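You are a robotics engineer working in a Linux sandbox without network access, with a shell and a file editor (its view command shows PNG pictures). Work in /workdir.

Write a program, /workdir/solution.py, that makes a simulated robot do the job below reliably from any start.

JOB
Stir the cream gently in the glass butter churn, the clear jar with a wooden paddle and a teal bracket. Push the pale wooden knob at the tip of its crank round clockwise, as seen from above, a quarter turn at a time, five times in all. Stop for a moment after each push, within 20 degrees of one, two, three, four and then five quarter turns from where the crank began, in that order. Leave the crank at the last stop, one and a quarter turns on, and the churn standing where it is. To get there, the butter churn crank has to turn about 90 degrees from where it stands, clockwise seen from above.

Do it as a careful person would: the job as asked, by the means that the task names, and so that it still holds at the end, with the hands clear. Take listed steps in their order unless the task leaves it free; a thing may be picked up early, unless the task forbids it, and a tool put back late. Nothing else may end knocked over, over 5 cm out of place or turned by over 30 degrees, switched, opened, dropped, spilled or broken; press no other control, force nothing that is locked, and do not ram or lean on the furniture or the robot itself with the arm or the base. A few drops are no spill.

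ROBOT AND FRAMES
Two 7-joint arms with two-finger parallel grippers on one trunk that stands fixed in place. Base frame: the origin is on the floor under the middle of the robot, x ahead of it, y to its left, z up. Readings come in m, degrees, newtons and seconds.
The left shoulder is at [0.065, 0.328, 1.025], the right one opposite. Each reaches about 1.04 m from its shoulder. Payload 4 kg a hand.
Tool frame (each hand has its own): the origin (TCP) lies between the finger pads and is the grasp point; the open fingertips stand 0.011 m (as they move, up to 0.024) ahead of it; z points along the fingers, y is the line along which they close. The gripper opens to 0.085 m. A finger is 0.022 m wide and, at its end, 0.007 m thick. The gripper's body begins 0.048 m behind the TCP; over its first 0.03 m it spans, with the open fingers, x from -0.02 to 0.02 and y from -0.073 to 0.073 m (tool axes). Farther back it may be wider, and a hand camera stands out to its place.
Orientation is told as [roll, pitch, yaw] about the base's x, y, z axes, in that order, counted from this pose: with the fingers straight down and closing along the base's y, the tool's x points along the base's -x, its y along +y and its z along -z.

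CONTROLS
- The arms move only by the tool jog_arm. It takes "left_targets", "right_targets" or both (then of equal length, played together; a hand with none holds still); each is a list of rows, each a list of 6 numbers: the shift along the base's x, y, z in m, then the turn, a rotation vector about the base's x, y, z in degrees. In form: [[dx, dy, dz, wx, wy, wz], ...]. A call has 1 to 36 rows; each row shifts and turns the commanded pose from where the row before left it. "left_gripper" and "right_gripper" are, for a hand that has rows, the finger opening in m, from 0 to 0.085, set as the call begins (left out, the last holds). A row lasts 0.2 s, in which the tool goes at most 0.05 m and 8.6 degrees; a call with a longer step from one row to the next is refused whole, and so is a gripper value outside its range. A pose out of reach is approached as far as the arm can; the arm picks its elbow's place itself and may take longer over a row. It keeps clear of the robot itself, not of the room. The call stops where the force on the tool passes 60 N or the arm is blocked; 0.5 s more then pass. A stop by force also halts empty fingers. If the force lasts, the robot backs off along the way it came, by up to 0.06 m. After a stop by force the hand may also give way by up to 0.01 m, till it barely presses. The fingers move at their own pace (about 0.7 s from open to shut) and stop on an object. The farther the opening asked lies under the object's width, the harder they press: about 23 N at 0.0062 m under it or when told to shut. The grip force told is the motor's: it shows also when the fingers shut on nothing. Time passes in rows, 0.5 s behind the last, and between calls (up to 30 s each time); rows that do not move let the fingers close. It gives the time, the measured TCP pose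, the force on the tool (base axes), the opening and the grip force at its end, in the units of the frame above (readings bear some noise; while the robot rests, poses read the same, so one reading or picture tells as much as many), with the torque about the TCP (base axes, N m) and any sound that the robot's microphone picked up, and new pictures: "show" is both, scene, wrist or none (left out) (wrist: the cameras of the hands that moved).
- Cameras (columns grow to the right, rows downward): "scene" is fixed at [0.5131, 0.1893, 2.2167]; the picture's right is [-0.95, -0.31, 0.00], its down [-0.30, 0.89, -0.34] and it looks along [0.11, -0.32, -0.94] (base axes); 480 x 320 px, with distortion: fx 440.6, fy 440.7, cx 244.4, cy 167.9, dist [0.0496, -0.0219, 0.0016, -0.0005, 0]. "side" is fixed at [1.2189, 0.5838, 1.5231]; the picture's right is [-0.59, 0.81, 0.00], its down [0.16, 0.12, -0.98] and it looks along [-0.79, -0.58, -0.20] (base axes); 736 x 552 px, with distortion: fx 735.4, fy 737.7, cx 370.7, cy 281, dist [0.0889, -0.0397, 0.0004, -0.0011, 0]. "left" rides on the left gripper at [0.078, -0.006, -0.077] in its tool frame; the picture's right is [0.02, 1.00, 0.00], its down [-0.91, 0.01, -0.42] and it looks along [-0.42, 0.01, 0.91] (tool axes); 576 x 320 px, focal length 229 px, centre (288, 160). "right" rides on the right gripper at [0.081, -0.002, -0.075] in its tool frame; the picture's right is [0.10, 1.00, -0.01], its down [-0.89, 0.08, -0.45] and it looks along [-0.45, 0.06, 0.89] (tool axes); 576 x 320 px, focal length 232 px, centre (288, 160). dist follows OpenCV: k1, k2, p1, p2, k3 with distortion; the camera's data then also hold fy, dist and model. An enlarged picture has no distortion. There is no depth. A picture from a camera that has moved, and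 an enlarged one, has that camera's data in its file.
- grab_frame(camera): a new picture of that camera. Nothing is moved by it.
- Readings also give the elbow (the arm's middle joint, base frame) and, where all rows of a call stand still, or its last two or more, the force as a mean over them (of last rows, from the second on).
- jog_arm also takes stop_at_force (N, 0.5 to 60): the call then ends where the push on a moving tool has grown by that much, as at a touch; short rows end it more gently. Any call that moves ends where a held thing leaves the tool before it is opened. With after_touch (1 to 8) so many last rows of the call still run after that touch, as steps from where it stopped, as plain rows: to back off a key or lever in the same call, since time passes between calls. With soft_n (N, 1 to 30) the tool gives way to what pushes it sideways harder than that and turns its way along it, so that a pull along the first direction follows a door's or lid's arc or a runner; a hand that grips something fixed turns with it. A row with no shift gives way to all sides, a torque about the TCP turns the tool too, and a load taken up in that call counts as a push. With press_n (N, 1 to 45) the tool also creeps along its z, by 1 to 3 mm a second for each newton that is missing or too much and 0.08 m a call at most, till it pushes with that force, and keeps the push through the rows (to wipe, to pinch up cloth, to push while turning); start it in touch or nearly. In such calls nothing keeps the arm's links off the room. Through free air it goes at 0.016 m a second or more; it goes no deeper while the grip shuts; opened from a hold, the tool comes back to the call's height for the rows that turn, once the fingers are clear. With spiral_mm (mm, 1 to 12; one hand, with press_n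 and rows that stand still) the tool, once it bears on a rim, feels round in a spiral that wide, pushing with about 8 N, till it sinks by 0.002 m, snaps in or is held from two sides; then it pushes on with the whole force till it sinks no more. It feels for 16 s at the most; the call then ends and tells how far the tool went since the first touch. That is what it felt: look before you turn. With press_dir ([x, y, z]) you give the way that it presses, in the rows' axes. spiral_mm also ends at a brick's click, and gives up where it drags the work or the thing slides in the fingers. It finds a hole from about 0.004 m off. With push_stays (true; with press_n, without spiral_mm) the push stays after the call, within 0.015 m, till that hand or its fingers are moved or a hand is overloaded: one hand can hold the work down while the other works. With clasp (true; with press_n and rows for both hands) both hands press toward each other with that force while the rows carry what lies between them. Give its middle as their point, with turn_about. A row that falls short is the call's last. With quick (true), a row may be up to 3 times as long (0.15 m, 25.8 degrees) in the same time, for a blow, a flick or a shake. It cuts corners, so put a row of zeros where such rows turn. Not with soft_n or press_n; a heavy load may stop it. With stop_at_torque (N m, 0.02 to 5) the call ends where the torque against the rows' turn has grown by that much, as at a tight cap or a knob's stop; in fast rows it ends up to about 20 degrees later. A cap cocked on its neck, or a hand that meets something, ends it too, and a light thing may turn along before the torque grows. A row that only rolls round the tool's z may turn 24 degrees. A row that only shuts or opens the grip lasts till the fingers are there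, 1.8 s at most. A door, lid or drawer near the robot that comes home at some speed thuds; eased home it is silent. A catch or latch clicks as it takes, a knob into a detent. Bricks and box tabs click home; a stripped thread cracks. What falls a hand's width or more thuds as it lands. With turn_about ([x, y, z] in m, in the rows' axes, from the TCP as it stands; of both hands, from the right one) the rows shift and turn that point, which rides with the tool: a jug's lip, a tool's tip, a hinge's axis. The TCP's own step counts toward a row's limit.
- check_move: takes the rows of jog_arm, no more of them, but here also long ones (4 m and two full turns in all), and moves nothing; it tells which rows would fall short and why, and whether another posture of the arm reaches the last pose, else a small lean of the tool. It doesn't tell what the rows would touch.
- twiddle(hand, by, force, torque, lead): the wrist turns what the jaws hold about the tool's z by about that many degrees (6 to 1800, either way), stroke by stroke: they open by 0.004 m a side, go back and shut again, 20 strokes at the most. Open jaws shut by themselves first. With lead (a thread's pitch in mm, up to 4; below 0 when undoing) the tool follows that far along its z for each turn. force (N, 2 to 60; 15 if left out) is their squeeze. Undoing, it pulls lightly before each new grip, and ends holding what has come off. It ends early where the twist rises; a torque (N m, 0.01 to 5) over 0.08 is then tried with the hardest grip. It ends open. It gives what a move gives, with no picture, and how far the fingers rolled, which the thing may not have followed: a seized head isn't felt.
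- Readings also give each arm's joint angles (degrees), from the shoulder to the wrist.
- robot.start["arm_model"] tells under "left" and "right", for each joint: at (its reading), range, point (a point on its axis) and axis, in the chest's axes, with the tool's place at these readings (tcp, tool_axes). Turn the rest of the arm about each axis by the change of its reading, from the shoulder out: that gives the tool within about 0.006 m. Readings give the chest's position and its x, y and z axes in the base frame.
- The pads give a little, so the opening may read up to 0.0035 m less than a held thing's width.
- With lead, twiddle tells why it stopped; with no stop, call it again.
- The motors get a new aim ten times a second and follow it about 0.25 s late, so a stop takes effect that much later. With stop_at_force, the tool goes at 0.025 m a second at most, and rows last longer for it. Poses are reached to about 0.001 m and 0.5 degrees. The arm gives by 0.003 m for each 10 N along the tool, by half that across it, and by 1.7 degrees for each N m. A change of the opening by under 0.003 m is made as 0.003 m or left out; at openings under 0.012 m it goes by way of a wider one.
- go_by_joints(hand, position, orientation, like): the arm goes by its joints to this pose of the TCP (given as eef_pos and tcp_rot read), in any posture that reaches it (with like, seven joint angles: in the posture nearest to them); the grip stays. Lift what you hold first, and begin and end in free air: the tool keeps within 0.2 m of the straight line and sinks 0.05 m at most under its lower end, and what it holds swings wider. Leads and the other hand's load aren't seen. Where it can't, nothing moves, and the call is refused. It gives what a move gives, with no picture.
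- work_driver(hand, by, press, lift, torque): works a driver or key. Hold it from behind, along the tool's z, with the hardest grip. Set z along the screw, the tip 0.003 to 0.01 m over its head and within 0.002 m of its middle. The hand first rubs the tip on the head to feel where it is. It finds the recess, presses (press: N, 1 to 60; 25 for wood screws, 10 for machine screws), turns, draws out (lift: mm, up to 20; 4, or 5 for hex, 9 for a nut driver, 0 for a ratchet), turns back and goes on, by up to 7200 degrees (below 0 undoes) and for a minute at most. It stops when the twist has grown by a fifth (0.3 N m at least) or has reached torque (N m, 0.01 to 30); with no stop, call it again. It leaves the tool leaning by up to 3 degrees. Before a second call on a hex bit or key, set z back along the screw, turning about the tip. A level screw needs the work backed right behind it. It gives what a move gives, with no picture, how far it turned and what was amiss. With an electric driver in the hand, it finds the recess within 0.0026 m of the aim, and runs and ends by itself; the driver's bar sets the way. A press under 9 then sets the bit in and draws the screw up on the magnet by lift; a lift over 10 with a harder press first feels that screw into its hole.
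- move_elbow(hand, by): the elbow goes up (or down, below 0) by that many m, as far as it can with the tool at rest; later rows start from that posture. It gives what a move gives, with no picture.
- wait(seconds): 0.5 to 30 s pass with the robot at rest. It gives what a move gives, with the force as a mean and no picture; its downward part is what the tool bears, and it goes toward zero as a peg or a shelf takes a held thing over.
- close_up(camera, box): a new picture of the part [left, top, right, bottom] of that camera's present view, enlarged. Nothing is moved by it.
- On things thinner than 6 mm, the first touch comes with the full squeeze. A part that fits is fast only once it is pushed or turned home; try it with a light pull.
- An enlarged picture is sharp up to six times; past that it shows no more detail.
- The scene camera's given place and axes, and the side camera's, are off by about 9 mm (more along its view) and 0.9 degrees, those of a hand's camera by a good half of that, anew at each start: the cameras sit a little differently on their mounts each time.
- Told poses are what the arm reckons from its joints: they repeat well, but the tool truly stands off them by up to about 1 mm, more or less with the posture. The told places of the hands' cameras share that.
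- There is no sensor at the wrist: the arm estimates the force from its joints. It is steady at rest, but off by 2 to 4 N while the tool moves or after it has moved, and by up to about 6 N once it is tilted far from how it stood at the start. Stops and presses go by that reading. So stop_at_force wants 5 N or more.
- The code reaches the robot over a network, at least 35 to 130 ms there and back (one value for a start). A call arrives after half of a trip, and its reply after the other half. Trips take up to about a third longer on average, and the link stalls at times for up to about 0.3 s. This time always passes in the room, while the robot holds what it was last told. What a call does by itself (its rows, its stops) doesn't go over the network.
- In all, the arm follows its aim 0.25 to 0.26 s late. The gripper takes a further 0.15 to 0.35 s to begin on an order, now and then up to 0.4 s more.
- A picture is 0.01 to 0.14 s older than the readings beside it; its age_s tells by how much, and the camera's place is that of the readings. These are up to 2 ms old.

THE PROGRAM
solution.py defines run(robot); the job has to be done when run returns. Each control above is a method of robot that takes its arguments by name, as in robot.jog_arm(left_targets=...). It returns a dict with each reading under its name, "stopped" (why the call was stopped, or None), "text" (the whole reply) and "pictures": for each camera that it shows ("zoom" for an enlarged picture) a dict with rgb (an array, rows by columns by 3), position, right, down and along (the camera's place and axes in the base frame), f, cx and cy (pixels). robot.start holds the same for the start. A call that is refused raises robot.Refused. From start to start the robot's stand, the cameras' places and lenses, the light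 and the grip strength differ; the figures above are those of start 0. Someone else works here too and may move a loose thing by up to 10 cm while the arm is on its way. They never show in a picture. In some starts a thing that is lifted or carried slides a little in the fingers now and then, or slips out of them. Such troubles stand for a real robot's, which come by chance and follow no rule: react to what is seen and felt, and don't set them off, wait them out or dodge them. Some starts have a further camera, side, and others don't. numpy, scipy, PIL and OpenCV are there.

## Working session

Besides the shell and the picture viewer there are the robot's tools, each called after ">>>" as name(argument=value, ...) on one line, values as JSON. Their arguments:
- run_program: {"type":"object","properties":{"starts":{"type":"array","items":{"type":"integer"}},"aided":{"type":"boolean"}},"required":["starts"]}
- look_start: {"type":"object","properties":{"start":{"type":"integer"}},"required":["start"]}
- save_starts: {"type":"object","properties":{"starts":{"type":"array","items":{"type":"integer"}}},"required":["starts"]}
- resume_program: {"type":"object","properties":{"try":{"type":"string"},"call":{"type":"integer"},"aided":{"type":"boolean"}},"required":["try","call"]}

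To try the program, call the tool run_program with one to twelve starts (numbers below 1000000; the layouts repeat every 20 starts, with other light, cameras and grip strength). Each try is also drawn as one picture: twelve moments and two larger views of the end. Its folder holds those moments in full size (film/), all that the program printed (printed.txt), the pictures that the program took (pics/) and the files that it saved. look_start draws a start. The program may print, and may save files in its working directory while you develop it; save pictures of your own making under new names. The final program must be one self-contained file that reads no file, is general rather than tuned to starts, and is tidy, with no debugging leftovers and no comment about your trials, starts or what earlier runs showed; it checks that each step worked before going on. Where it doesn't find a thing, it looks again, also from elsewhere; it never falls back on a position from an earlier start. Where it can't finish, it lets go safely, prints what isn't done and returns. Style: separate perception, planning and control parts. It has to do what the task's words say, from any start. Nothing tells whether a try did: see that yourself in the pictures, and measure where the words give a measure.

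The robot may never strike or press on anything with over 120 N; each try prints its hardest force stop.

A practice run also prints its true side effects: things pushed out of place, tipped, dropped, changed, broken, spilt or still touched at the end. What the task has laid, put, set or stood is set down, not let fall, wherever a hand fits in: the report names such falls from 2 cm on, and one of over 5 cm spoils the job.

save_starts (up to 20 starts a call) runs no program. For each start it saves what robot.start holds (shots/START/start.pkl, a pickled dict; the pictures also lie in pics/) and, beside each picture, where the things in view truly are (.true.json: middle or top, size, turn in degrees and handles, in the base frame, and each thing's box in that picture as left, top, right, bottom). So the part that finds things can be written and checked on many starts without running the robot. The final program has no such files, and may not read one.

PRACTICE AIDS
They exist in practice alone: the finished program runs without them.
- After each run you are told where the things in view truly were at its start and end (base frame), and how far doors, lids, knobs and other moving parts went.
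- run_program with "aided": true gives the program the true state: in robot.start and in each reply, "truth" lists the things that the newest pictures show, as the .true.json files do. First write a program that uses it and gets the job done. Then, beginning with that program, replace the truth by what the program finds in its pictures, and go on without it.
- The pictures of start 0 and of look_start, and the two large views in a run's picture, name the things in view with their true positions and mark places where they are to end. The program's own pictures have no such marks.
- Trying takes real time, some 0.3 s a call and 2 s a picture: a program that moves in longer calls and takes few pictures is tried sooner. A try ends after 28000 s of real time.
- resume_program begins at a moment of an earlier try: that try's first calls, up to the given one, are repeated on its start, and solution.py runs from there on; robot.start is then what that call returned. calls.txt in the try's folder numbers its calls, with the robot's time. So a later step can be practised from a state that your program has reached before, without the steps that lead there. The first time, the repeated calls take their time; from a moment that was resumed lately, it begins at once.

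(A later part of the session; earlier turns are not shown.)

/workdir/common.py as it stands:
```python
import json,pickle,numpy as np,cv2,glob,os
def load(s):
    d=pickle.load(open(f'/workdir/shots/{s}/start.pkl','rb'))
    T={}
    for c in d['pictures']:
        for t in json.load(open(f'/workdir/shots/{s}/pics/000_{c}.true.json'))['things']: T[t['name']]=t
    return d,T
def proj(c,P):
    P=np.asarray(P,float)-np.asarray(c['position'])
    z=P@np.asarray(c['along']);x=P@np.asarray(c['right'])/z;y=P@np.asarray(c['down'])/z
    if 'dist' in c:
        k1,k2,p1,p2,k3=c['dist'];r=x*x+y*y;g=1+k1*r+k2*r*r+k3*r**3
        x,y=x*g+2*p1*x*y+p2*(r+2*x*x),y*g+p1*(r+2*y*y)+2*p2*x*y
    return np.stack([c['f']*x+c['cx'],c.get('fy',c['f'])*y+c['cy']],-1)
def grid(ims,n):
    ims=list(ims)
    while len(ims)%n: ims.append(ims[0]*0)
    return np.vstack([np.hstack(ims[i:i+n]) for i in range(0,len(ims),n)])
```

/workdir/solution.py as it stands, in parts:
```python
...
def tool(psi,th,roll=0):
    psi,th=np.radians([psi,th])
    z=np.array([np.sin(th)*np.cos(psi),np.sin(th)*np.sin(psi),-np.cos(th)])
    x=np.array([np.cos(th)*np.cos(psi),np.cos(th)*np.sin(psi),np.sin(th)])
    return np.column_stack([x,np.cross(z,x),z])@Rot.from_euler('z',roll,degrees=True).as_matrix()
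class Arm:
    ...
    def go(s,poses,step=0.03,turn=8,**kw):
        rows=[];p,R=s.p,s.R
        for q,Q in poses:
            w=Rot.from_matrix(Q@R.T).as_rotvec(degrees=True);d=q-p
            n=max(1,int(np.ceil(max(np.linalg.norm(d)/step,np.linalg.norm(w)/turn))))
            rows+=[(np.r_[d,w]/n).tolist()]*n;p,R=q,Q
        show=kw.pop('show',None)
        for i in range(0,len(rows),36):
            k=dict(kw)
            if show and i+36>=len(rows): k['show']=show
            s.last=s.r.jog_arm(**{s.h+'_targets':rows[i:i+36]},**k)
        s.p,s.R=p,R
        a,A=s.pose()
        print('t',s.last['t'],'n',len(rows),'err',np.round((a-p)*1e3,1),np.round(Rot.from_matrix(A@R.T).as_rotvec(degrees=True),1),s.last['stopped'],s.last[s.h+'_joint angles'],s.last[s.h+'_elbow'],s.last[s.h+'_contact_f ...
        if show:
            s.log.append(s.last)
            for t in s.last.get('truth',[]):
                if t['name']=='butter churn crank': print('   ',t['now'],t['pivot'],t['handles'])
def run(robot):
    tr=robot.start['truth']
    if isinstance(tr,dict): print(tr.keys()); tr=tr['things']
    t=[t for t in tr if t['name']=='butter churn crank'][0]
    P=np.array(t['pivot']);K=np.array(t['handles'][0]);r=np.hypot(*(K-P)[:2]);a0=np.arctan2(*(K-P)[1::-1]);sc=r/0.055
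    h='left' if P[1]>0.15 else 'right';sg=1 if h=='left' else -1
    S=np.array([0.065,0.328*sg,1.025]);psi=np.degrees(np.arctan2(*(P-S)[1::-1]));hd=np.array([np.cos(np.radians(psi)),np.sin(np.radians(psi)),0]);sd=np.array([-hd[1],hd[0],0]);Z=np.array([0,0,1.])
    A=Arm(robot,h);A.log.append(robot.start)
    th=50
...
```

View /workdir/pics/a.png

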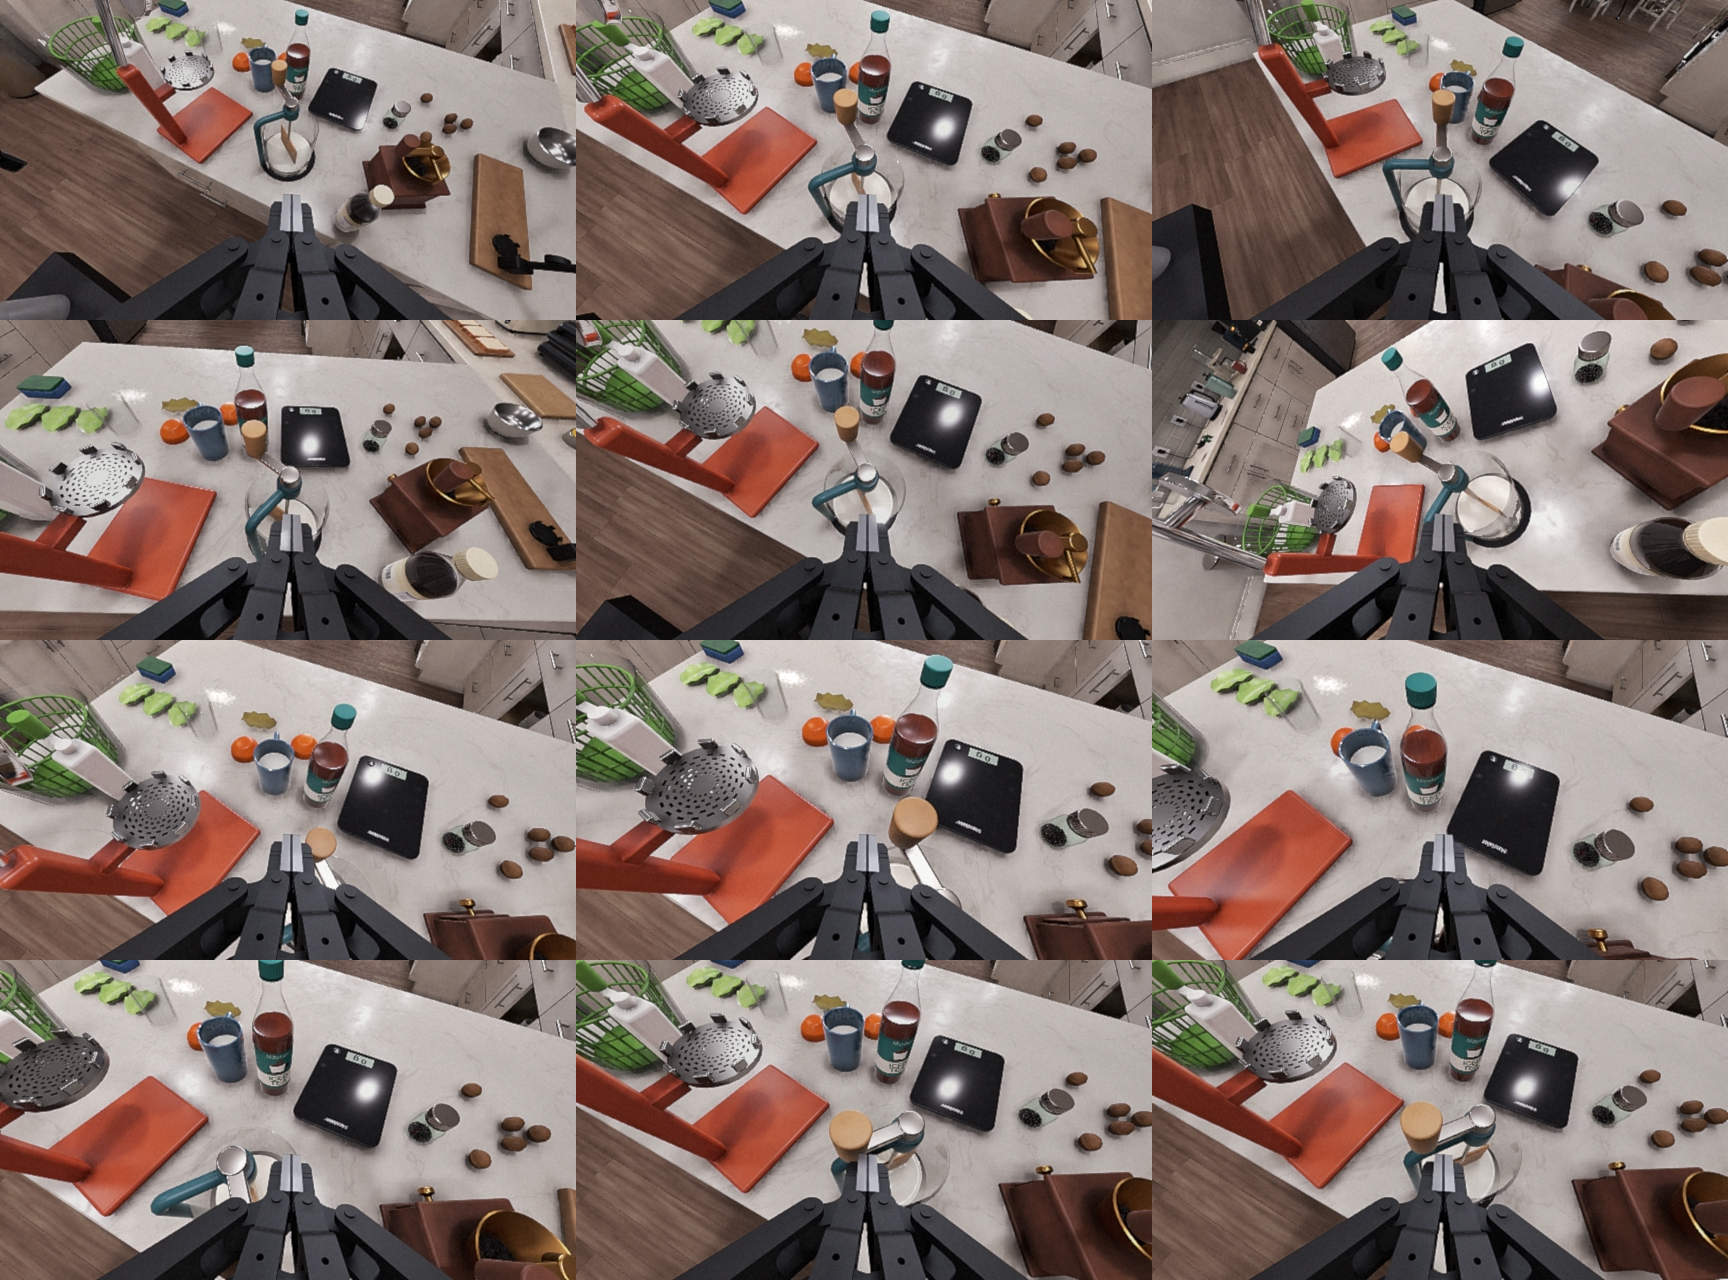

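View /workdir/runs/003_start8/pics/004_zoom.png

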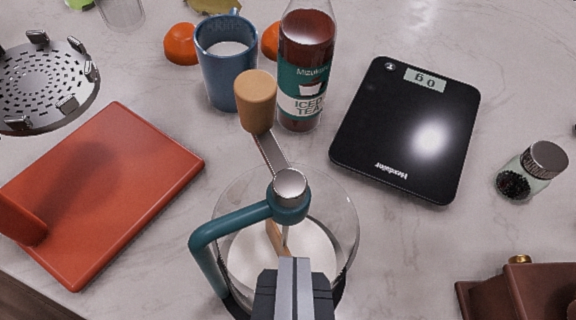

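```bash
cd /workdir; cat > t5.py <<'E'
from common import *
from scipy.spatial.transform import Rotation as Rot
from solution import tool
fs=[];ms=set()
for s in range(40):
    d,T=load(s)
    for k,c in d['pictures'].items(): ms.add((k,c.get('model'),c['rgb'].shape))
    fs.append([d['pictures'][k]['f'] for k in ('left','right','scene')]+list(d['pictures']['right']['along'])+list(d['pictures']['right']['position']-d['right_eef_pos']))
print(ms);print(np.min(fs,0).round(3),np.max(fs,0).round(3))
def cov(views,sig=0.2):
    def f(x):
        P=x[:3];s=1+x[3];a=0.6+x[4];b=2.17+x[5]
        pts=P+s*np.array([[0,0,-0.008],[0.055*np.cos(a),0.055*np.sin(a),0.03],[0.07*np.cos(b),0.07*np.sin(b),-0.01],[0,0,-0.19]])
        o=[]
        for back,lat,h,dp,th,ro in views:
            R=tool(dp,th,ro);c=np.array([-back,lat,h])+R@(np.array([0.078,0,-0.077])+x[6:9])
            A=R@Rot.from_rotvec(x[9:12]).as_matrix()@np.array([[0,1,0],[-.906,0,-.423],[-.423,0,.906]]).T
            q=(pts-c)@A;o.append(220*q[:,:2]/q[:,2:])
        return np.array(o)
    x=np.zeros(12);J=np.array([(f(x+1e-5*e)-f(x)).ravel()/1e-5 for e in np.eye(12)]).T/sig
    C=np.linalg.inv(J.T@J+np.diag([0]*6+[1/.005**2]*3+[1/.009**2]*3))
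    print((np.sqrt(np.diag(C))*1e3).round(2),np.abs(f(x)).max(1).round().tolist())
cov([(0.08,0,.14,0,65,0),(.13,0,.14,0,40,0),(.1,0,.14,0,50,45),(.1,0,.14,0,50,-45)])
cov([(0.08,0,.14,0,65,0),(.13,0,.14,0,40,0),(.1,0.04,.14,0,50,45),(.1,-0.04,.14,0,50,-45)])
cov([(.2,0,.18,0,50,0),(0.08,0,.14,0,65,0),(.13,0,.14,0,40,0),(.1,0,.14,0,50,45),(.1,0,.14,0,50,-45)])
cov([(.18,0,.15,0,70,0),(.1,0,.14,0,45,45),(.1,0,.14,0,45,-45),(.09,0,.13,0,45,0)])
cov([(.18,0,.15,0,70,0),(.12,0,.14,0,45,40),(.12,0,.14,0,45,-40),(.1,0,.13,0,45,0)])
E
python t5.py
```

```text
{('side', 'radial', (552, 736, 3)), ('right', None, (320, 576, 3)), ('scene', 'radial', (320, 480, 3)), ('left', None, (320, 576, 3))}
[ 1.960e+02  1.948e+02  4.234e+02  3.510e-01 -6.800e-02 -9.340e-01
 -8.500e-02 -5.000e-03  7.500e-02] [ 2.472e+02  2.467e+02  4.494e+02  5.020e-01  7.100e-02 -8.650e-01
 -7.400e-02  7.000e-03  8.100e-02]
[ 2.62  0.19  2.94 14.02  3.59  2.67  1.1   0.4   0.68  1.33  1.28  1.17] [[52.0, 102.0], [47.0, 89.0], [70.0, 51.0], [88.0, 56.0]]
[ 2.93  0.21  4.71 20.22  3.43  2.55  0.51  0.38  0.54  1.21  1.28  1.12] [[52.0, 102.0], [47.0, 89.0], [87.0, 42.0], [120.0, 82.0]]
[0.78 0.18 0.82 3.94 3.35 2.4  0.51 0.33 0.52 1.01 1.18 1.08] [[37.0, 78.0], [52.0, 102.0], [47.0, 89.0], [70.0, 51.0], [88.0, 56.0]]
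[0.39 0.21 0.59 9.81 4.48 3.35 0.92 0.46 2.15 1.88 1.37 1.93] [[40.0, 71.0], [59.0, 42.0], [79.0, 65.0], [51.0, 50.0]]
[0.54 0.2  0.68 8.42 4.42 3.49 0.84 0.52 1.58 2.04 1.4  1.86] [[40.0, 71.0], [48.0, 43.0], [67.0, 76.0], [50.0, 57.0]]
```

```bash
cd /workdir; cp solution.py explore1.py; python - <<'E'
s=open('explore1.py').read()
s=s[:s.index('def run(robot)')]+'''
def proj(c,P):
    P=np.asarray(P,float)-c['position'];z=P@c['along']
    return np.array([c['f']*(P@c['right'])/z+c['cx'],c['f']*(P@c['down'])/z+c['cy']]),c['f']/z
def zoom(robot,P,w,cam='side'):
    u,k=proj(robot.start['pictures'][cam],P)
    return robot.close_up(camera=cam,box=[int(u[0]-k*w),int(u[1]-k*w),int(u[0]+k*w),int(u[1]+k*w)])
def run(robot):
    t=[t for t in robot.start['truth'] if t['name']=='butter churn crank'][0]
    P=np.array(t['pivot'])
    L=[zoom(robot,P-[0,0,0.08],0.16)]
    c=robot.start['pictures']['side']
    A=Arm(robot,'right')
    q=np.array([0.45,-0.15,1.2]);v=c['position']-q;print(v);psi=np.degrees(np.arctan2(v[1],v[0]))
    A.go([(q,tool(psi,0,180))],right_gripper=0.0);robot.wait(seconds=1)
    L.append(zoom(robot,q+[0,0,0.02],0.07))
    L.append(robot.close_up(camera='right',box=[220,180,360,260]))
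    A.go([(q,tool(psi-90,0,180))]);robot.wait(seconds=1)
    L.append(zoom(robot,q+[0,0,0.02],0.07))
    L.append(zoom(robot,q+[0,0,0.1],0.17))
    pickle.dump([dict(x) for x in L],open('log.pkl','wb'))
'''
open('solution.py','w').write(s)
E
```

```text
(no output)
```

>>> run_program(starts=[8], aided=true)

```text
start 8: the program ran to its end; ended at 9 s after 9 calls; force stops 0; side effects: none; picture: runs/004_start8/film.png
truly, at the start (base frame, m): butter churn crank middle [0.704, -0.02, 1.082], turned to 0.0 degrees (shut 0.0, open 360.0); bottle of soy sauce middle [0.606, -0.242, 1.04], turned 27.0 degrees; citrus press middle [0.672, 0.219, 1.063], turned 82.0 degrees; spice mill crank middle [0.725, -0.272, 1.126], turned to 0.0 degrees (shut 0.0, open 360.0); salad spinner crank middle [0.702, 0.481, 1.111], turned to 0.0 degrees (shut 0.0, open 360.0); citrus press lever middle [0.654, 0.222, 1.346], turned to -70.0 degrees (shut -70.0, open 8.0); nutcracker lever middle [0.66, -0.573, 1.18], turned to -95.0 degrees (shut -95.0, open 8.0); salad spinner middle [0.699, 0.566, 1.013], turned 92.0 degrees; spice mill middle [0.751, -0.317, 1.021], turned 120.0 degrees; spice mill drawer middle [0.77, -0.306, 0.97], slid to 0.0 (shut 0.0, open 0.073); salad spinner basket middle [0.698, 0.592, 0.997], turned to 0.0 degrees (shut 0.0, open 360.0)
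truly, at the end (base frame, m): butter churn crank middle [0.704, -0.02, 1.082], turned to 0.0 degrees (shut 0.0, open 360.0); bottle of soy sauce middle [0.606, -0.242, 1.04], turned 27.0 degrees; spice mill crank middle [0.725, -0.272, 1.126], turned to 0.0 degrees (shut 0.0, open 360.0); citrus press middle [0.672, 0.219, 1.063], turned 82.0 degrees; butter churn middle [0.69, -0.036, 1.038], turned 53.0 degrees; salad spinner crank middle [0.702, 0.481, 1.111], turned to 0.0 degrees (shut 0.0, open 360.0); citrus press lever middle [0.654, 0.222, 1.346], turned to -70.0 degrees (shut -70.0, open 8.0); salad spinner middle [0.699, 0.566, 1.013], turned 92.0 degrees; spice mill middle [0.751, -0.317, 1.021], turned 120.0 degrees; spice mill drawer middle [0.77, -0.306, 0.97], slid to 0.0 (shut 0.0, open 0.073); salad spinner basket middle [0.698, 0.592, 0.997], turned to 0.0 degrees (shut 0.0, open 360.0)
truly, parts that move: butter churn crank turns from 0 (shut) to 360 (open) degrees: 0 at the start, 0 to 0 on the way, 0 at the end; spice mill crank turns from 0 (shut) to 360 (open) degrees: 0 at the start, 0 to 0 on the way, 0 at the end; salad spinner crank turns from 0 (shut) to 360 (open) degrees: 0 at the start, 0 to 0 on the way, 0 at the end; citrus press lever turns from -70 (shut) to 8 (open) degrees: -70 at the start, -70 to -70 on the way, -70 at the end; nutcracker lever turns from -95 (shut) to 8 (open) degrees: -95 at the start, -95 to -95 on the way, -95 at the end; spice mill drawer slides from 0 (shut) to 73 (open) mm: 0 at the start, 0 to 0 on the way, 0 at the end; salad spinner basket turns from 0 (shut) to 360 (open) degrees: 0 at the start, 0 to 0 on the way, 0 at the end
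[0.9979 0.9124 0.384 ]
t 2.3 n 8 err [-0.3  0.  -0.2] [-0.1  0.2 -0. ] None [164.6, -38.1, 84.3, 58.6, 43.6, 117.7, 164.4] [0.3079, -0.387, 1.3601] [-1.3, -1.4, 1.0]
t 7.0 n 12 err [-0.3  0.5  0.1] [-0.3 -0.3 -0. ] None [165.6, -27.8, 107.1, 58.9, 28.7, 109.9, 86.5] [0.248, -0.3639, 1.4] [0.5, -0.6, 2.0]
```

```bash
cd /workdir; cat > t6.py <<'E'
from common import *
L=pickle.load(open('runs/004_start8/log.pkl','rb'))
ims=[]
for i,x in enumerate(L):
    c=x['pictures']['zoom'];P=np.array(x['right_eef_pos'] if i else [0.692,-0.037,1.139]);z=(P-c['position'])@c['along']
    print(c['rgb'].shape,c['f'],'px/mm',c['f']/z/1e3,proj(c,P),c['along'],c['position'])
    im=np.zeros((552,736,3),np.uint8);r=c['rgb'][...,::-1];im[:r.shape[0],:r.shape[1]]=r;ims.append(im)
cv2.imwrite('pics/a.png',grid(ims[:4],2))
E
python t6.py
```

```text
(550, 736, 3) 2025.9 px/mm 1.7601009586750989 [359.83507863 150.79926927] [-0.8004 -0.5489 -0.2409] [1.4479 0.7624 1.584 ]Traceback (most recent call last):
  File "/workdir/t6.py", line 5, in <module>
    c=x['pictures']['zoom'];P=np.array(x['right_eef_pos'] if i else [0.692,-0.037,1.139]);z=(P-c['position'])@c['along']
                                       ~^^^^^^^^^^^^^^^^^
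KeyError: 'right_eef_pos'
```

View /workdir/pics/a.png

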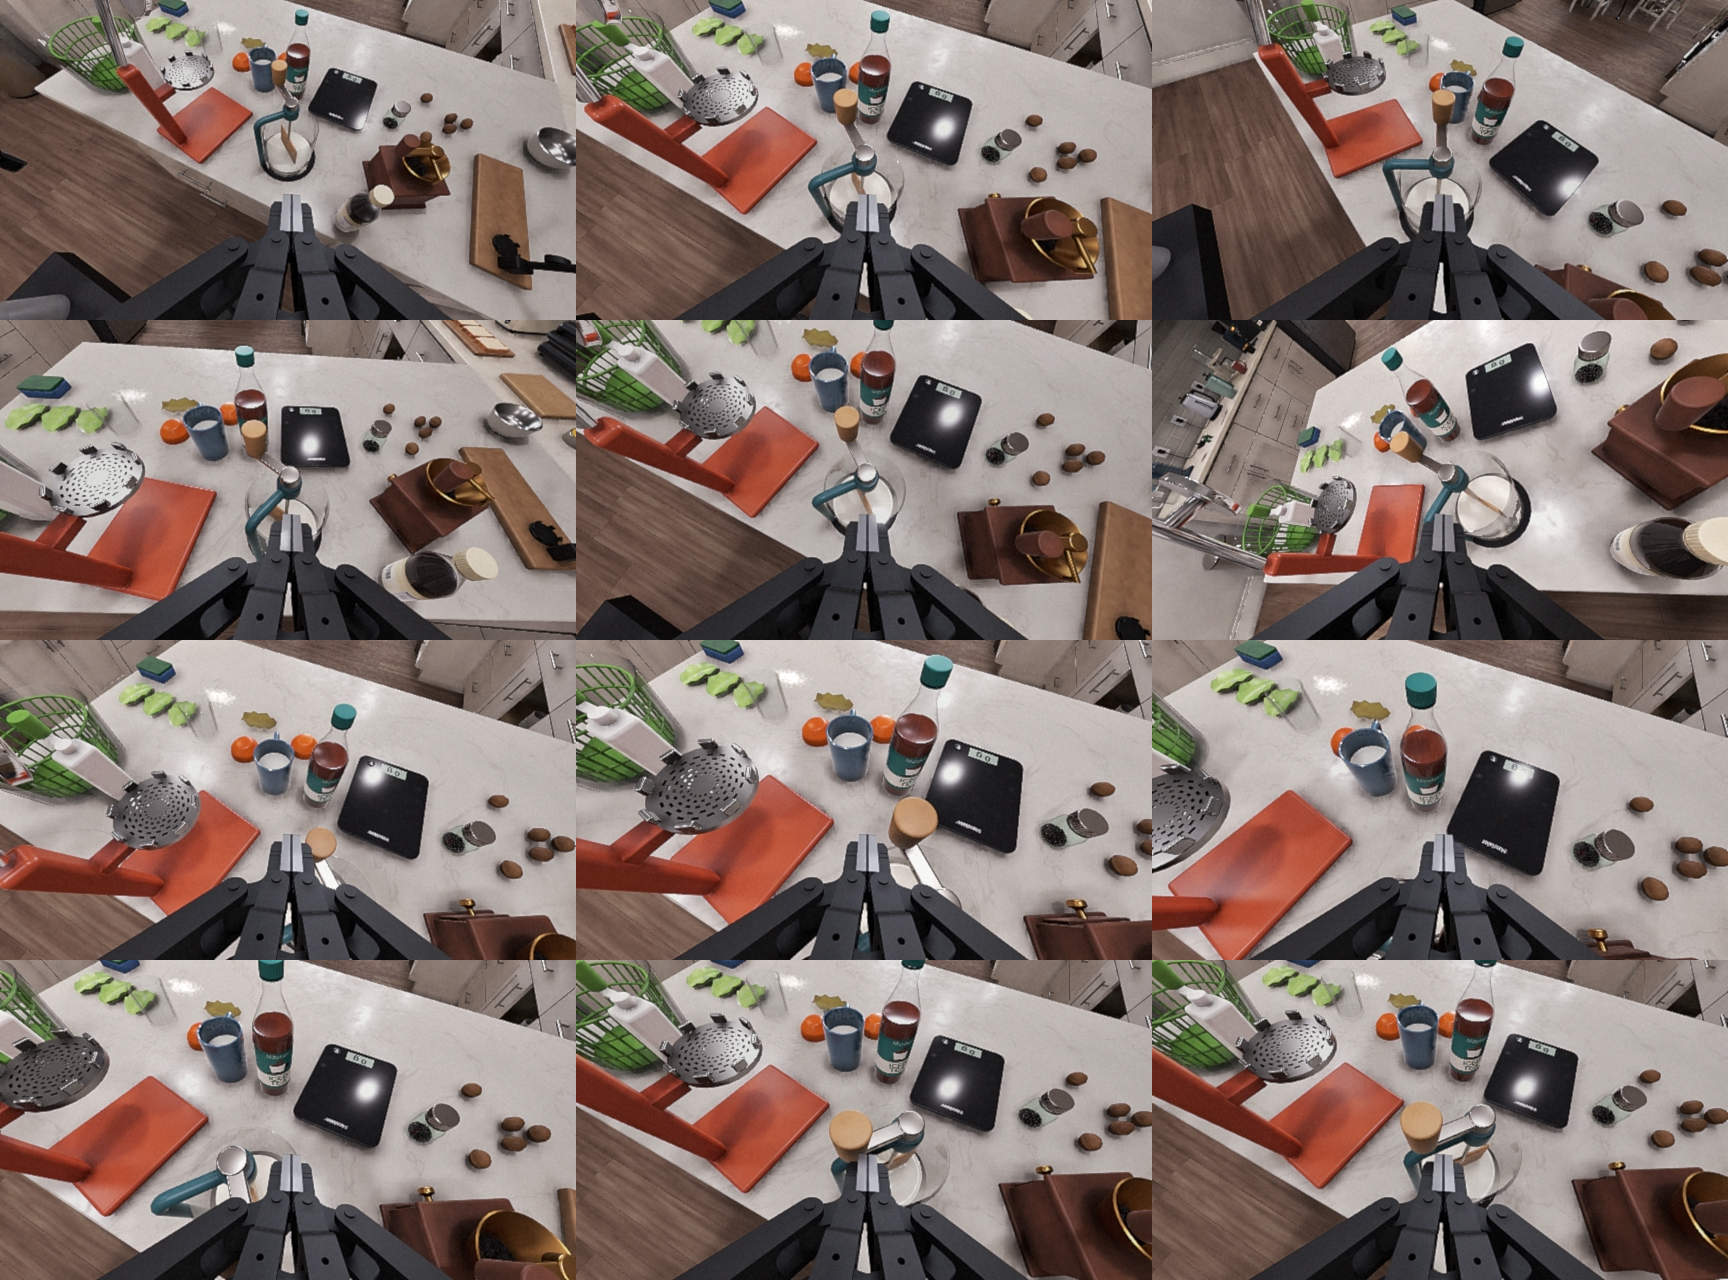

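```bash
cd /workdir; sed -i "s/x\['right_eef_pos'\] if i/[0.45,-0.15,1.2] if i/" t6.py; sed -i "s/ims.append(im)/ims.append((255*(im\/255.)**(0.5 if i else 1)).astype(np.uint8))/" t6.py; python t6.py
```

```text
(550, 736, 3) 2025.9 px/mm 1.7601009586750989 [359.83507863 150.79926927] [-0.8004 -0.5489 -0.2409] [1.4479 0.7624 1.584 ]
(550, 736, 3) 5413.4 px/mm 3.8888219049161417 [374.03021816 355.2544544 ] [-0.8004 -0.5489 -0.2409] [1.4479 0.7624 1.584 ]
(320, 576, 3) 806.1 px/mm 7.566705706399981 [279.41183997 255.44939172] [ 0.2789  0.2648 -0.9231] [ 0.3918 -0.2076  1.2813]
(550, 736, 3) 5413.4 px/mm 3.8888219049161417 [374.03021816 355.2544544 ] [-0.8004 -0.5489 -0.2409] [1.4479 0.7624 1.584 ]
(550, 736, 3) 2213.3 px/mm 1.5899673998135917 [374.01610667 430.84471754] [-0.8004 -0.5489 -0.2409] [1.4479 0.7624 1.584 ]
```

View /workdir/pics/a.png

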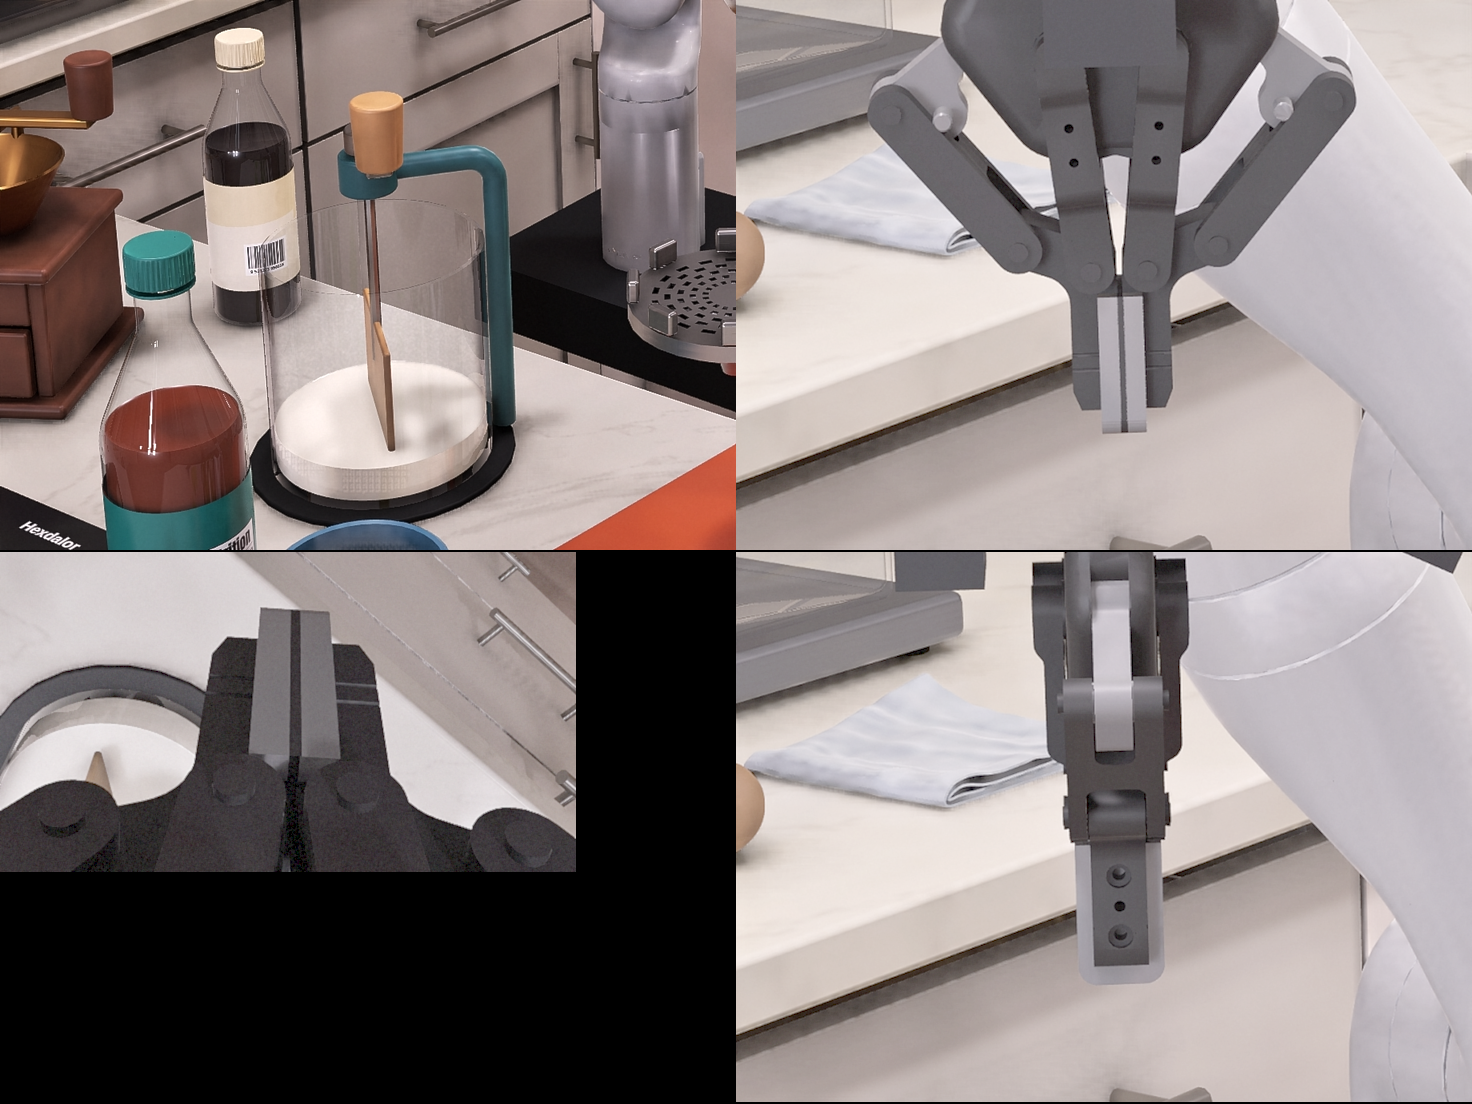

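```bash
cd /workdir; python - <<'E'
s=open('explore1.py').read()
s=s[:s.index('def run(robot)')].replace("        show=kw.pop('show',None)\n","        show=kw.pop('show',None)\n        if show: rows.append([0.]*6)\n").replace("print('t',","LOG('t',").replace("print('   ',","LOG('   ',")+'''
import itertools
from scipy.spatial import ConvexHull
def LOG(*a): print(*a,file=open('log.txt','a'))
FING=np.array([[a*x,b*y,z] for x,y,z in((.011,.007,.024),(.007,.012,.018),(.013,.0135,-.016)) for a in(-1,1) for b in(-1,1)])
def foot(R,depth):
    v=FING@R.T;cut=v[:,2].min()+depth;lo=v[v[:,2]<cut];hi=v[v[:,2]>=cut]
    p=np.array(list(lo)+[a+(b-a)*(cut-a[2])/(b[2]-a[2]) for a in lo for b in hi])[:,:2]
    p=p[ConvexHull(p).vertices];p=np.vstack([p,p[:1]]);s=np.r_[0,np.cumsum(np.linalg.norm(np.diff(p,axis=0),axis=1))]
    u=np.linspace(0,s[-1],200,endpoint=False)
    return np.c_[np.interp(u,s,p[:,0]),np.interp(u,s,p[:,1])],cut
def run(robot):
    t=[t for t in robot.start['truth'] if t['name']=='butter churn crank'][0]
    P=np.array(t['pivot']);K=np.array(t['handles'][0]);r=np.hypot(*(K-P)[:2]);a0=np.arctan2(*(K-P)[1::-1]);sc=r/0.055
    h='left' if P[1]>0.15 else 'right';sg=1 if h=='left' else -1
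    S=np.array([0.065,0.328*sg,1.025]);psi=np.degrees(np.arctan2(*(P-S)[1::-1]));hd=np.array([np.cos(np.radians(psi)),np.sin(np.radians(psi)),0]);Z=np.array([0,0,1.])
    A=Arm(robot,h);A.log.append(robot.start)
    p0=A.p
    A.go([(p0+[0,0,0.06],A.R),(np.array([0.40,p0[1],1.33]),tool(0,30,180))])
    q=P-0.2*hd+0.19*Z
    A.go([(A.p+(q-A.p)*k/6,tool(psi*k/6,30+20*k/6,sg*(180-30*k))) for k in range(1,7)],show='wrist')
    for b,hh,dt,ro in ((.1,.14,50,45),(.08,.14,65,0),(.1,.14,50,-45),(.13,.14,40,0)):
        A.go([(P-b*hd+hh*Z,tool(psi,dt,ro))],show='wrist')
    rk=0.0135*sc;top=P[2]+0.05*sc
    def at(a,gap=0):
        t=np.array([np.sin(a),-np.cos(a)]);d=pts@t;w=np.exp((d-d.max())/0.004);s=w@pts/w.sum()
        n=np.array([-t[1],t[0]]);lat=(pts-s)@n;ok=abs(lat)<rk
        reach=((pts-s)@t)[ok]+np.sqrt(rk**2-lat[ok]**2)
        return np.r_[P[:2]+r*np.array([np.cos(a),np.sin(a)])-t*(reach.max()+gap)-s,top-cut]
    for th in range(30,70,5):
        R=tool(psi,th);dep=min(0.022,0.03*np.cos(np.radians(th)));pts,cut=foot(R,dep)
        if max(np.linalg.norm(at(a,0.012)+0.045*Z-0.31*R[:,2]-S) for a in np.arange(0,6.3,0.2))<0.712: break
    res=[]
    for k in range(5):
        aa=a0-np.radians(np.linspace(90*k,90*k+90,25))
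        A.go([(at(aa[0],0.012)+0.045*Z,R)],**({'show':'wrist'} if k<4 else {}))
        A.go([(A.p,R)],**{h+'_gripper':0.0})
        A.go([(at(aa[0],0.012),R)],step=0.005,stop_at_force=8)
        A.go([(at(a),R) for a in aa],step=0.006)
        A.go([(at(aa[-1],0.012),R)],step=0.004)
        A.go([(A.p+0.045*Z,R)],step=0.015)
        A.go([(P-0.12*hd+0.13*Z,tool(psi,48))],show='wrist',**{h+'_gripper':0.085})
        res+=[(round(t['now']+90*k+90,1),(np.round((t['pivot']-P)*1e3)).tolist()) for t in A.last['truth'] if t['name']=='butter churn crank']
    print(h,th,res)
    pickle.dump([dict(x) for x in A.log],open('log.pkl','wb'))
'''
open('solution.py','w').write(s)
E
cp solution.py explore2.py
```

```text
(no output)
```

>>> run_program(starts=[9,13,25], aided=true)

```text
start 9: the program ran to its end; ended at 95 s after 41 calls; force stops 0; side effects: churn was pushed out of place; picture: runs/005_start9/film.png
truly, at the start (base frame, m): butter churn crank middle [0.597, 0.358, 1.128], turned to 0.0 degrees (shut 0.0, open 360.0); butter churn middle [0.602, 0.336, 1.083], turned 110.0 degrees; citrus press middle [0.436, 0.587, 1.109], turned 120.0 degrees; spice mill crank middle [0.671, 0.177, 1.173], turned to 0.0 degrees (shut 0.0, open 360.0); cream jug middle [0.662, 0.556, 1.035], turned -151.0 degrees; citrus press lever middle [0.42, 0.578, 1.4], turned to -70.0 degrees (shut -70.0, open 8.0); spice mill middle [0.72, 0.155, 1.066], turned 155.0 degrees; spice mill drawer middle [0.729, 0.175, 1.013], slid to 0.0 (shut 0.0, open 0.075); vinegar bottle middle [0.785, 0.388, 1.096], turned 172.0 degrees
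truly, at the end (base frame, m): butter churn crank middle [0.551, 0.267, 1.128], turned to -196.0 degrees (shut 0.0, open 360.0); butter churn middle [0.544, 0.287, 1.083], turned 119.0 degrees; spice mill crank middle [0.672, 0.177, 1.173], turned to -0.0 degrees (shut 0.0, open 360.0); citrus press lever middle [0.42, 0.578, 1.4], turned to -70.0 degrees (shut -70.0, open 8.0); citrus press middle [0.436, 0.587, 1.109], turned 120.0 degrees; vinegar bottle middle [0.785, 0.388, 1.096], turned 172.0 degrees; cream jug middle [0.662, 0.556, 1.035], turned -151.0 degrees; spice mill middle [0.72, 0.154, 1.066], turned 155.0 degrees; bottle of ginger ale middle [0.816, 0.265, 1.109], turned 73.0 degrees; spice mill drawer middle [0.729, 0.174, 1.013], slid to 0.0 (shut 0.0, open 0.075)
truly, parts that move: butter churn crank turns from 0 (shut) to 360 (open) degrees: 0 at the start, -205.1 to 0 on the way, -196 at the end; spice mill crank turns from 0 (shut) to 360 (open) degrees: 0 at the start, 0 to 0 on the way, -0 at the end; citrus press lever turns from -70 (shut) to 8 (open) degrees: -70 at the start, -70 to -70 on the way, -70 at the end; spice mill drawer slides from 0 (shut) to 75 (open) mm: 0 at the start, 0 to 0 on the way, 0 at the end; kitchen scale tare button slides from 0 (shut) to 2 (open) mm: -0 at the start, -0 to -0 on the way, -0 at the end
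left 30 [(-13.9, [1.0, 0.0, 0.0]), (13.8, [21.0, -40.0, 0.0]), (66.8, [-50.0, -52.0, 0.0]), (164.0, [-58.0, -49.0, 0.0]), (254.0, [-58.0, -49.0, 0.0])]

start 13: the program ran to its end; ended at 102 s after 41 calls; force stops 0; side effects: none; picture: runs/005_start13/film.png
truly, at the start (base frame, m): butter churn crank middle [0.739, 0.041, 1.124], turned to 0.0 degrees (shut 0.0, open 360.0); citrus press middle [0.707, 0.352, 1.105], turned 77.0 degrees; salad spinner crank middle [0.719, 0.542, 1.155], turned to 0.0 degrees (shut 0.0, open 360.0); spice mill middle [0.747, -0.189, 1.061], turned 96.0 degrees; citrus press lever middle [0.689, 0.357, 1.398], turned to -70.0 degrees (shut -70.0, open 8.0); spice mill crank middle [0.741, -0.136, 1.17], turned to 0.0 degrees (shut 0.0, open 360.0); salad spinner middle [0.71, 0.63, 1.053], turned 96.0 degrees; nutcracker lever middle [0.754, -0.551, 1.226], turned to -95.0 degrees (shut -95.0, open 8.0)
truly, at the end (base frame, m): butter churn crank middle [0.756, 0.019, 1.124], turned to -437.4 degrees (shut 0.0, open 360.0); spice mill crank middle [0.741, -0.136, 1.17], turned to 0.0 degrees (shut 0.0, open 360.0); butter churn middle [0.731, 0.02, 1.079], turned 75.0 degrees; citrus press middle [0.707, 0.352, 1.105], turned 77.0 degrees; spice mill middle [0.747, -0.189, 1.061], turned 96.0 degrees; salad spinner crank middle [0.719, 0.542, 1.155], turned to 0.0 degrees (shut 0.0, open 360.0); tub of vanilla ice cream middle [0.901, -0.145, 1.032], turned -34.0 degrees; citrus press lever middle [0.689, 0.357, 1.398], turned to -70.0 degrees (shut -70.0, open 8.0); salad spinner middle [0.71, 0.63, 1.053], turned 96.0 degrees
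truly, parts that move: butter churn crank turns from 0 (shut) to 360 (open) degrees: 0 at the start, -437.4 to 0 on the way, -437.4 at the end; salad spinner crank turns from 0 (shut) to 360 (open) degrees: 0 at the start, 0 to 0 on the way, 0 at the end; citrus press lever turns from -70 (shut) to 8 (open) degrees: -70 at the start, -70 to -70 on the way, -70 at the end; spice mill crank turns from 0 (shut) to 360 (open) degrees: 0 at the start, 0 to 0 on the way, 0 at the end; nutcracker lever turns from -95 (shut) to 8 (open) degrees: -95 at the start, -95 to -95 on the way, -95 at the end; spice mill drawer slides from 0 (shut) to 75 (open) mm: 0 at the start, 0 to 0 on the way, 0 at the end
right 60 [(13.1, [0.0, 0.0, 0.0]), (13.3, [0.0, 0.0, 0.0]), (3.1, [0.0, 0.0, 0.0]), (2.9, [0.0, 0.0, 0.0]), (12.6, [0.0, 0.0, 0.0])]

start 25: the program ran to its end; ended at 91 s after 41 calls; force stops 0; side effects: none; picture: runs/005_start25/film.png
truly, at the start (base frame, m): butter churn crank middle [0.621, -0.028, 1.008], turned to 0.0 degrees (shut 0.0, open 360.0); spice mill crank middle [0.63, -0.285, 1.049], turned to 0.0 degrees (shut 0.0, open 360.0); nutcracker lever middle [0.593, -0.54, 1.099], turned to -95.0 degrees (shut -95.0, open 8.0); spice mill middle [0.614, -0.33, 0.952], turned 71.0 degrees; bottle of maple syrup middle [0.548, -0.183, 0.97], turned 179.0 degrees; bottle of ginger ale middle [0.668, -0.212, 0.991], turned -125.0 degrees; salad spinner crank middle [0.646, 0.432, 1.036], turned to 0.0 degrees (shut 0.0, open 360.0); citrus press lever middle [0.629, 0.188, 1.252], turned to -70.0 degrees (shut -70.0, open 8.0); lid middle [0.769, -0.248, 0.943], turned 144.0 degrees; citrus press middle [0.644, 0.178, 0.991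], turned 56.0 degrees; salad spinner middle [0.644, 0.511, 0.945], turned 91.0 degrees; jar of peppercorns middle [0.769, -0.248, 0.913], turned 144.0 degrees; butter churn middle [0.629, -0.046, 0.968], turned 120.0 degrees; nutcracker middle [0.726, -0.537, 0.908], turned 91.0 degrees; salad spinner basket middle [0.644, 0.535, 0.93], turned to 0.0 degrees (shut 0.0, open 360.0); walnut middle [0.879, -0.302, 0.894], turned 2.0 degrees
truly, at the end (base frame, m): butter churn crank middle [0.621, -0.028, 1.008], turned to 0.0 degrees (shut 0.0, open 360.0); salad spinner crank middle [0.646, 0.432, 1.036], turned to 0.0 degrees (shut 0.0, open 360.0); citrus press lever middle [0.629, 0.188, 1.252], turned to -70.0 degrees (shut -70.0, open 8.0); spice mill crank middle [0.63, -0.285, 1.049], turned to 0.0 degrees (shut 0.0, open 360.0); citrus press middle [0.644, 0.178, 0.991], turned 56.0 degrees; salad spinner middle [0.644, 0.511, 0.945], turned 91.0 degrees; nutcracker lever middle [0.593, -0.54, 1.099], turned to -95.0 degrees (shut -95.0, open 8.0); bottle of maple syrup middle [0.548, -0.183, 0.97], turned 179.0 degrees; salad spinner basket middle [0.644, 0.535, 0.93], turned to 0.0 degrees (shut 0.0, open 360.0); spice mill middle [0.614, -0.33, 0.952], turned 71.0 degrees; bottle of ginger ale middle [0.668, -0.212, 0.991], turned -125.0 degrees
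truly, parts that move: butter churn crank turns from 0 (shut) to 360 (open) degrees: 0 at the start, 0 to 0 on the way, 0 at the end; spice mill crank turns from 0 (shut) to 360 (open) degrees: 0 at the start, 0 to 0 on the way, 0 at the end; nutcracker lever turns from -95 (shut) to 8 (open) degrees: -95 at the start, -95 to -95 on the way, -95 at the end; salad spinner crank turns from 0 (shut) to 360 (open) degrees: 0 at the start, 0 to 0 on the way, 0 at the end; citrus press lever turns from -70 (shut) to 8 (open) degrees: -70 at the start, -70 to -70 on the way, -70 at the end; salad spinner basket turns from 0 (shut) to 360 (open) degrees: 0 at the start, 0 to 0 on the way, 0 at the end
right 30 [(90.0, [0.0, 0.0, 0.0]), (180.0, [0.0, 0.0, 0.0]), (270.0, [0.0, 0.0, 0.0]), (360.0, [0.0, 0.0, 0.0]), (450.0, [0.0, 0.0, 0.0])]
```

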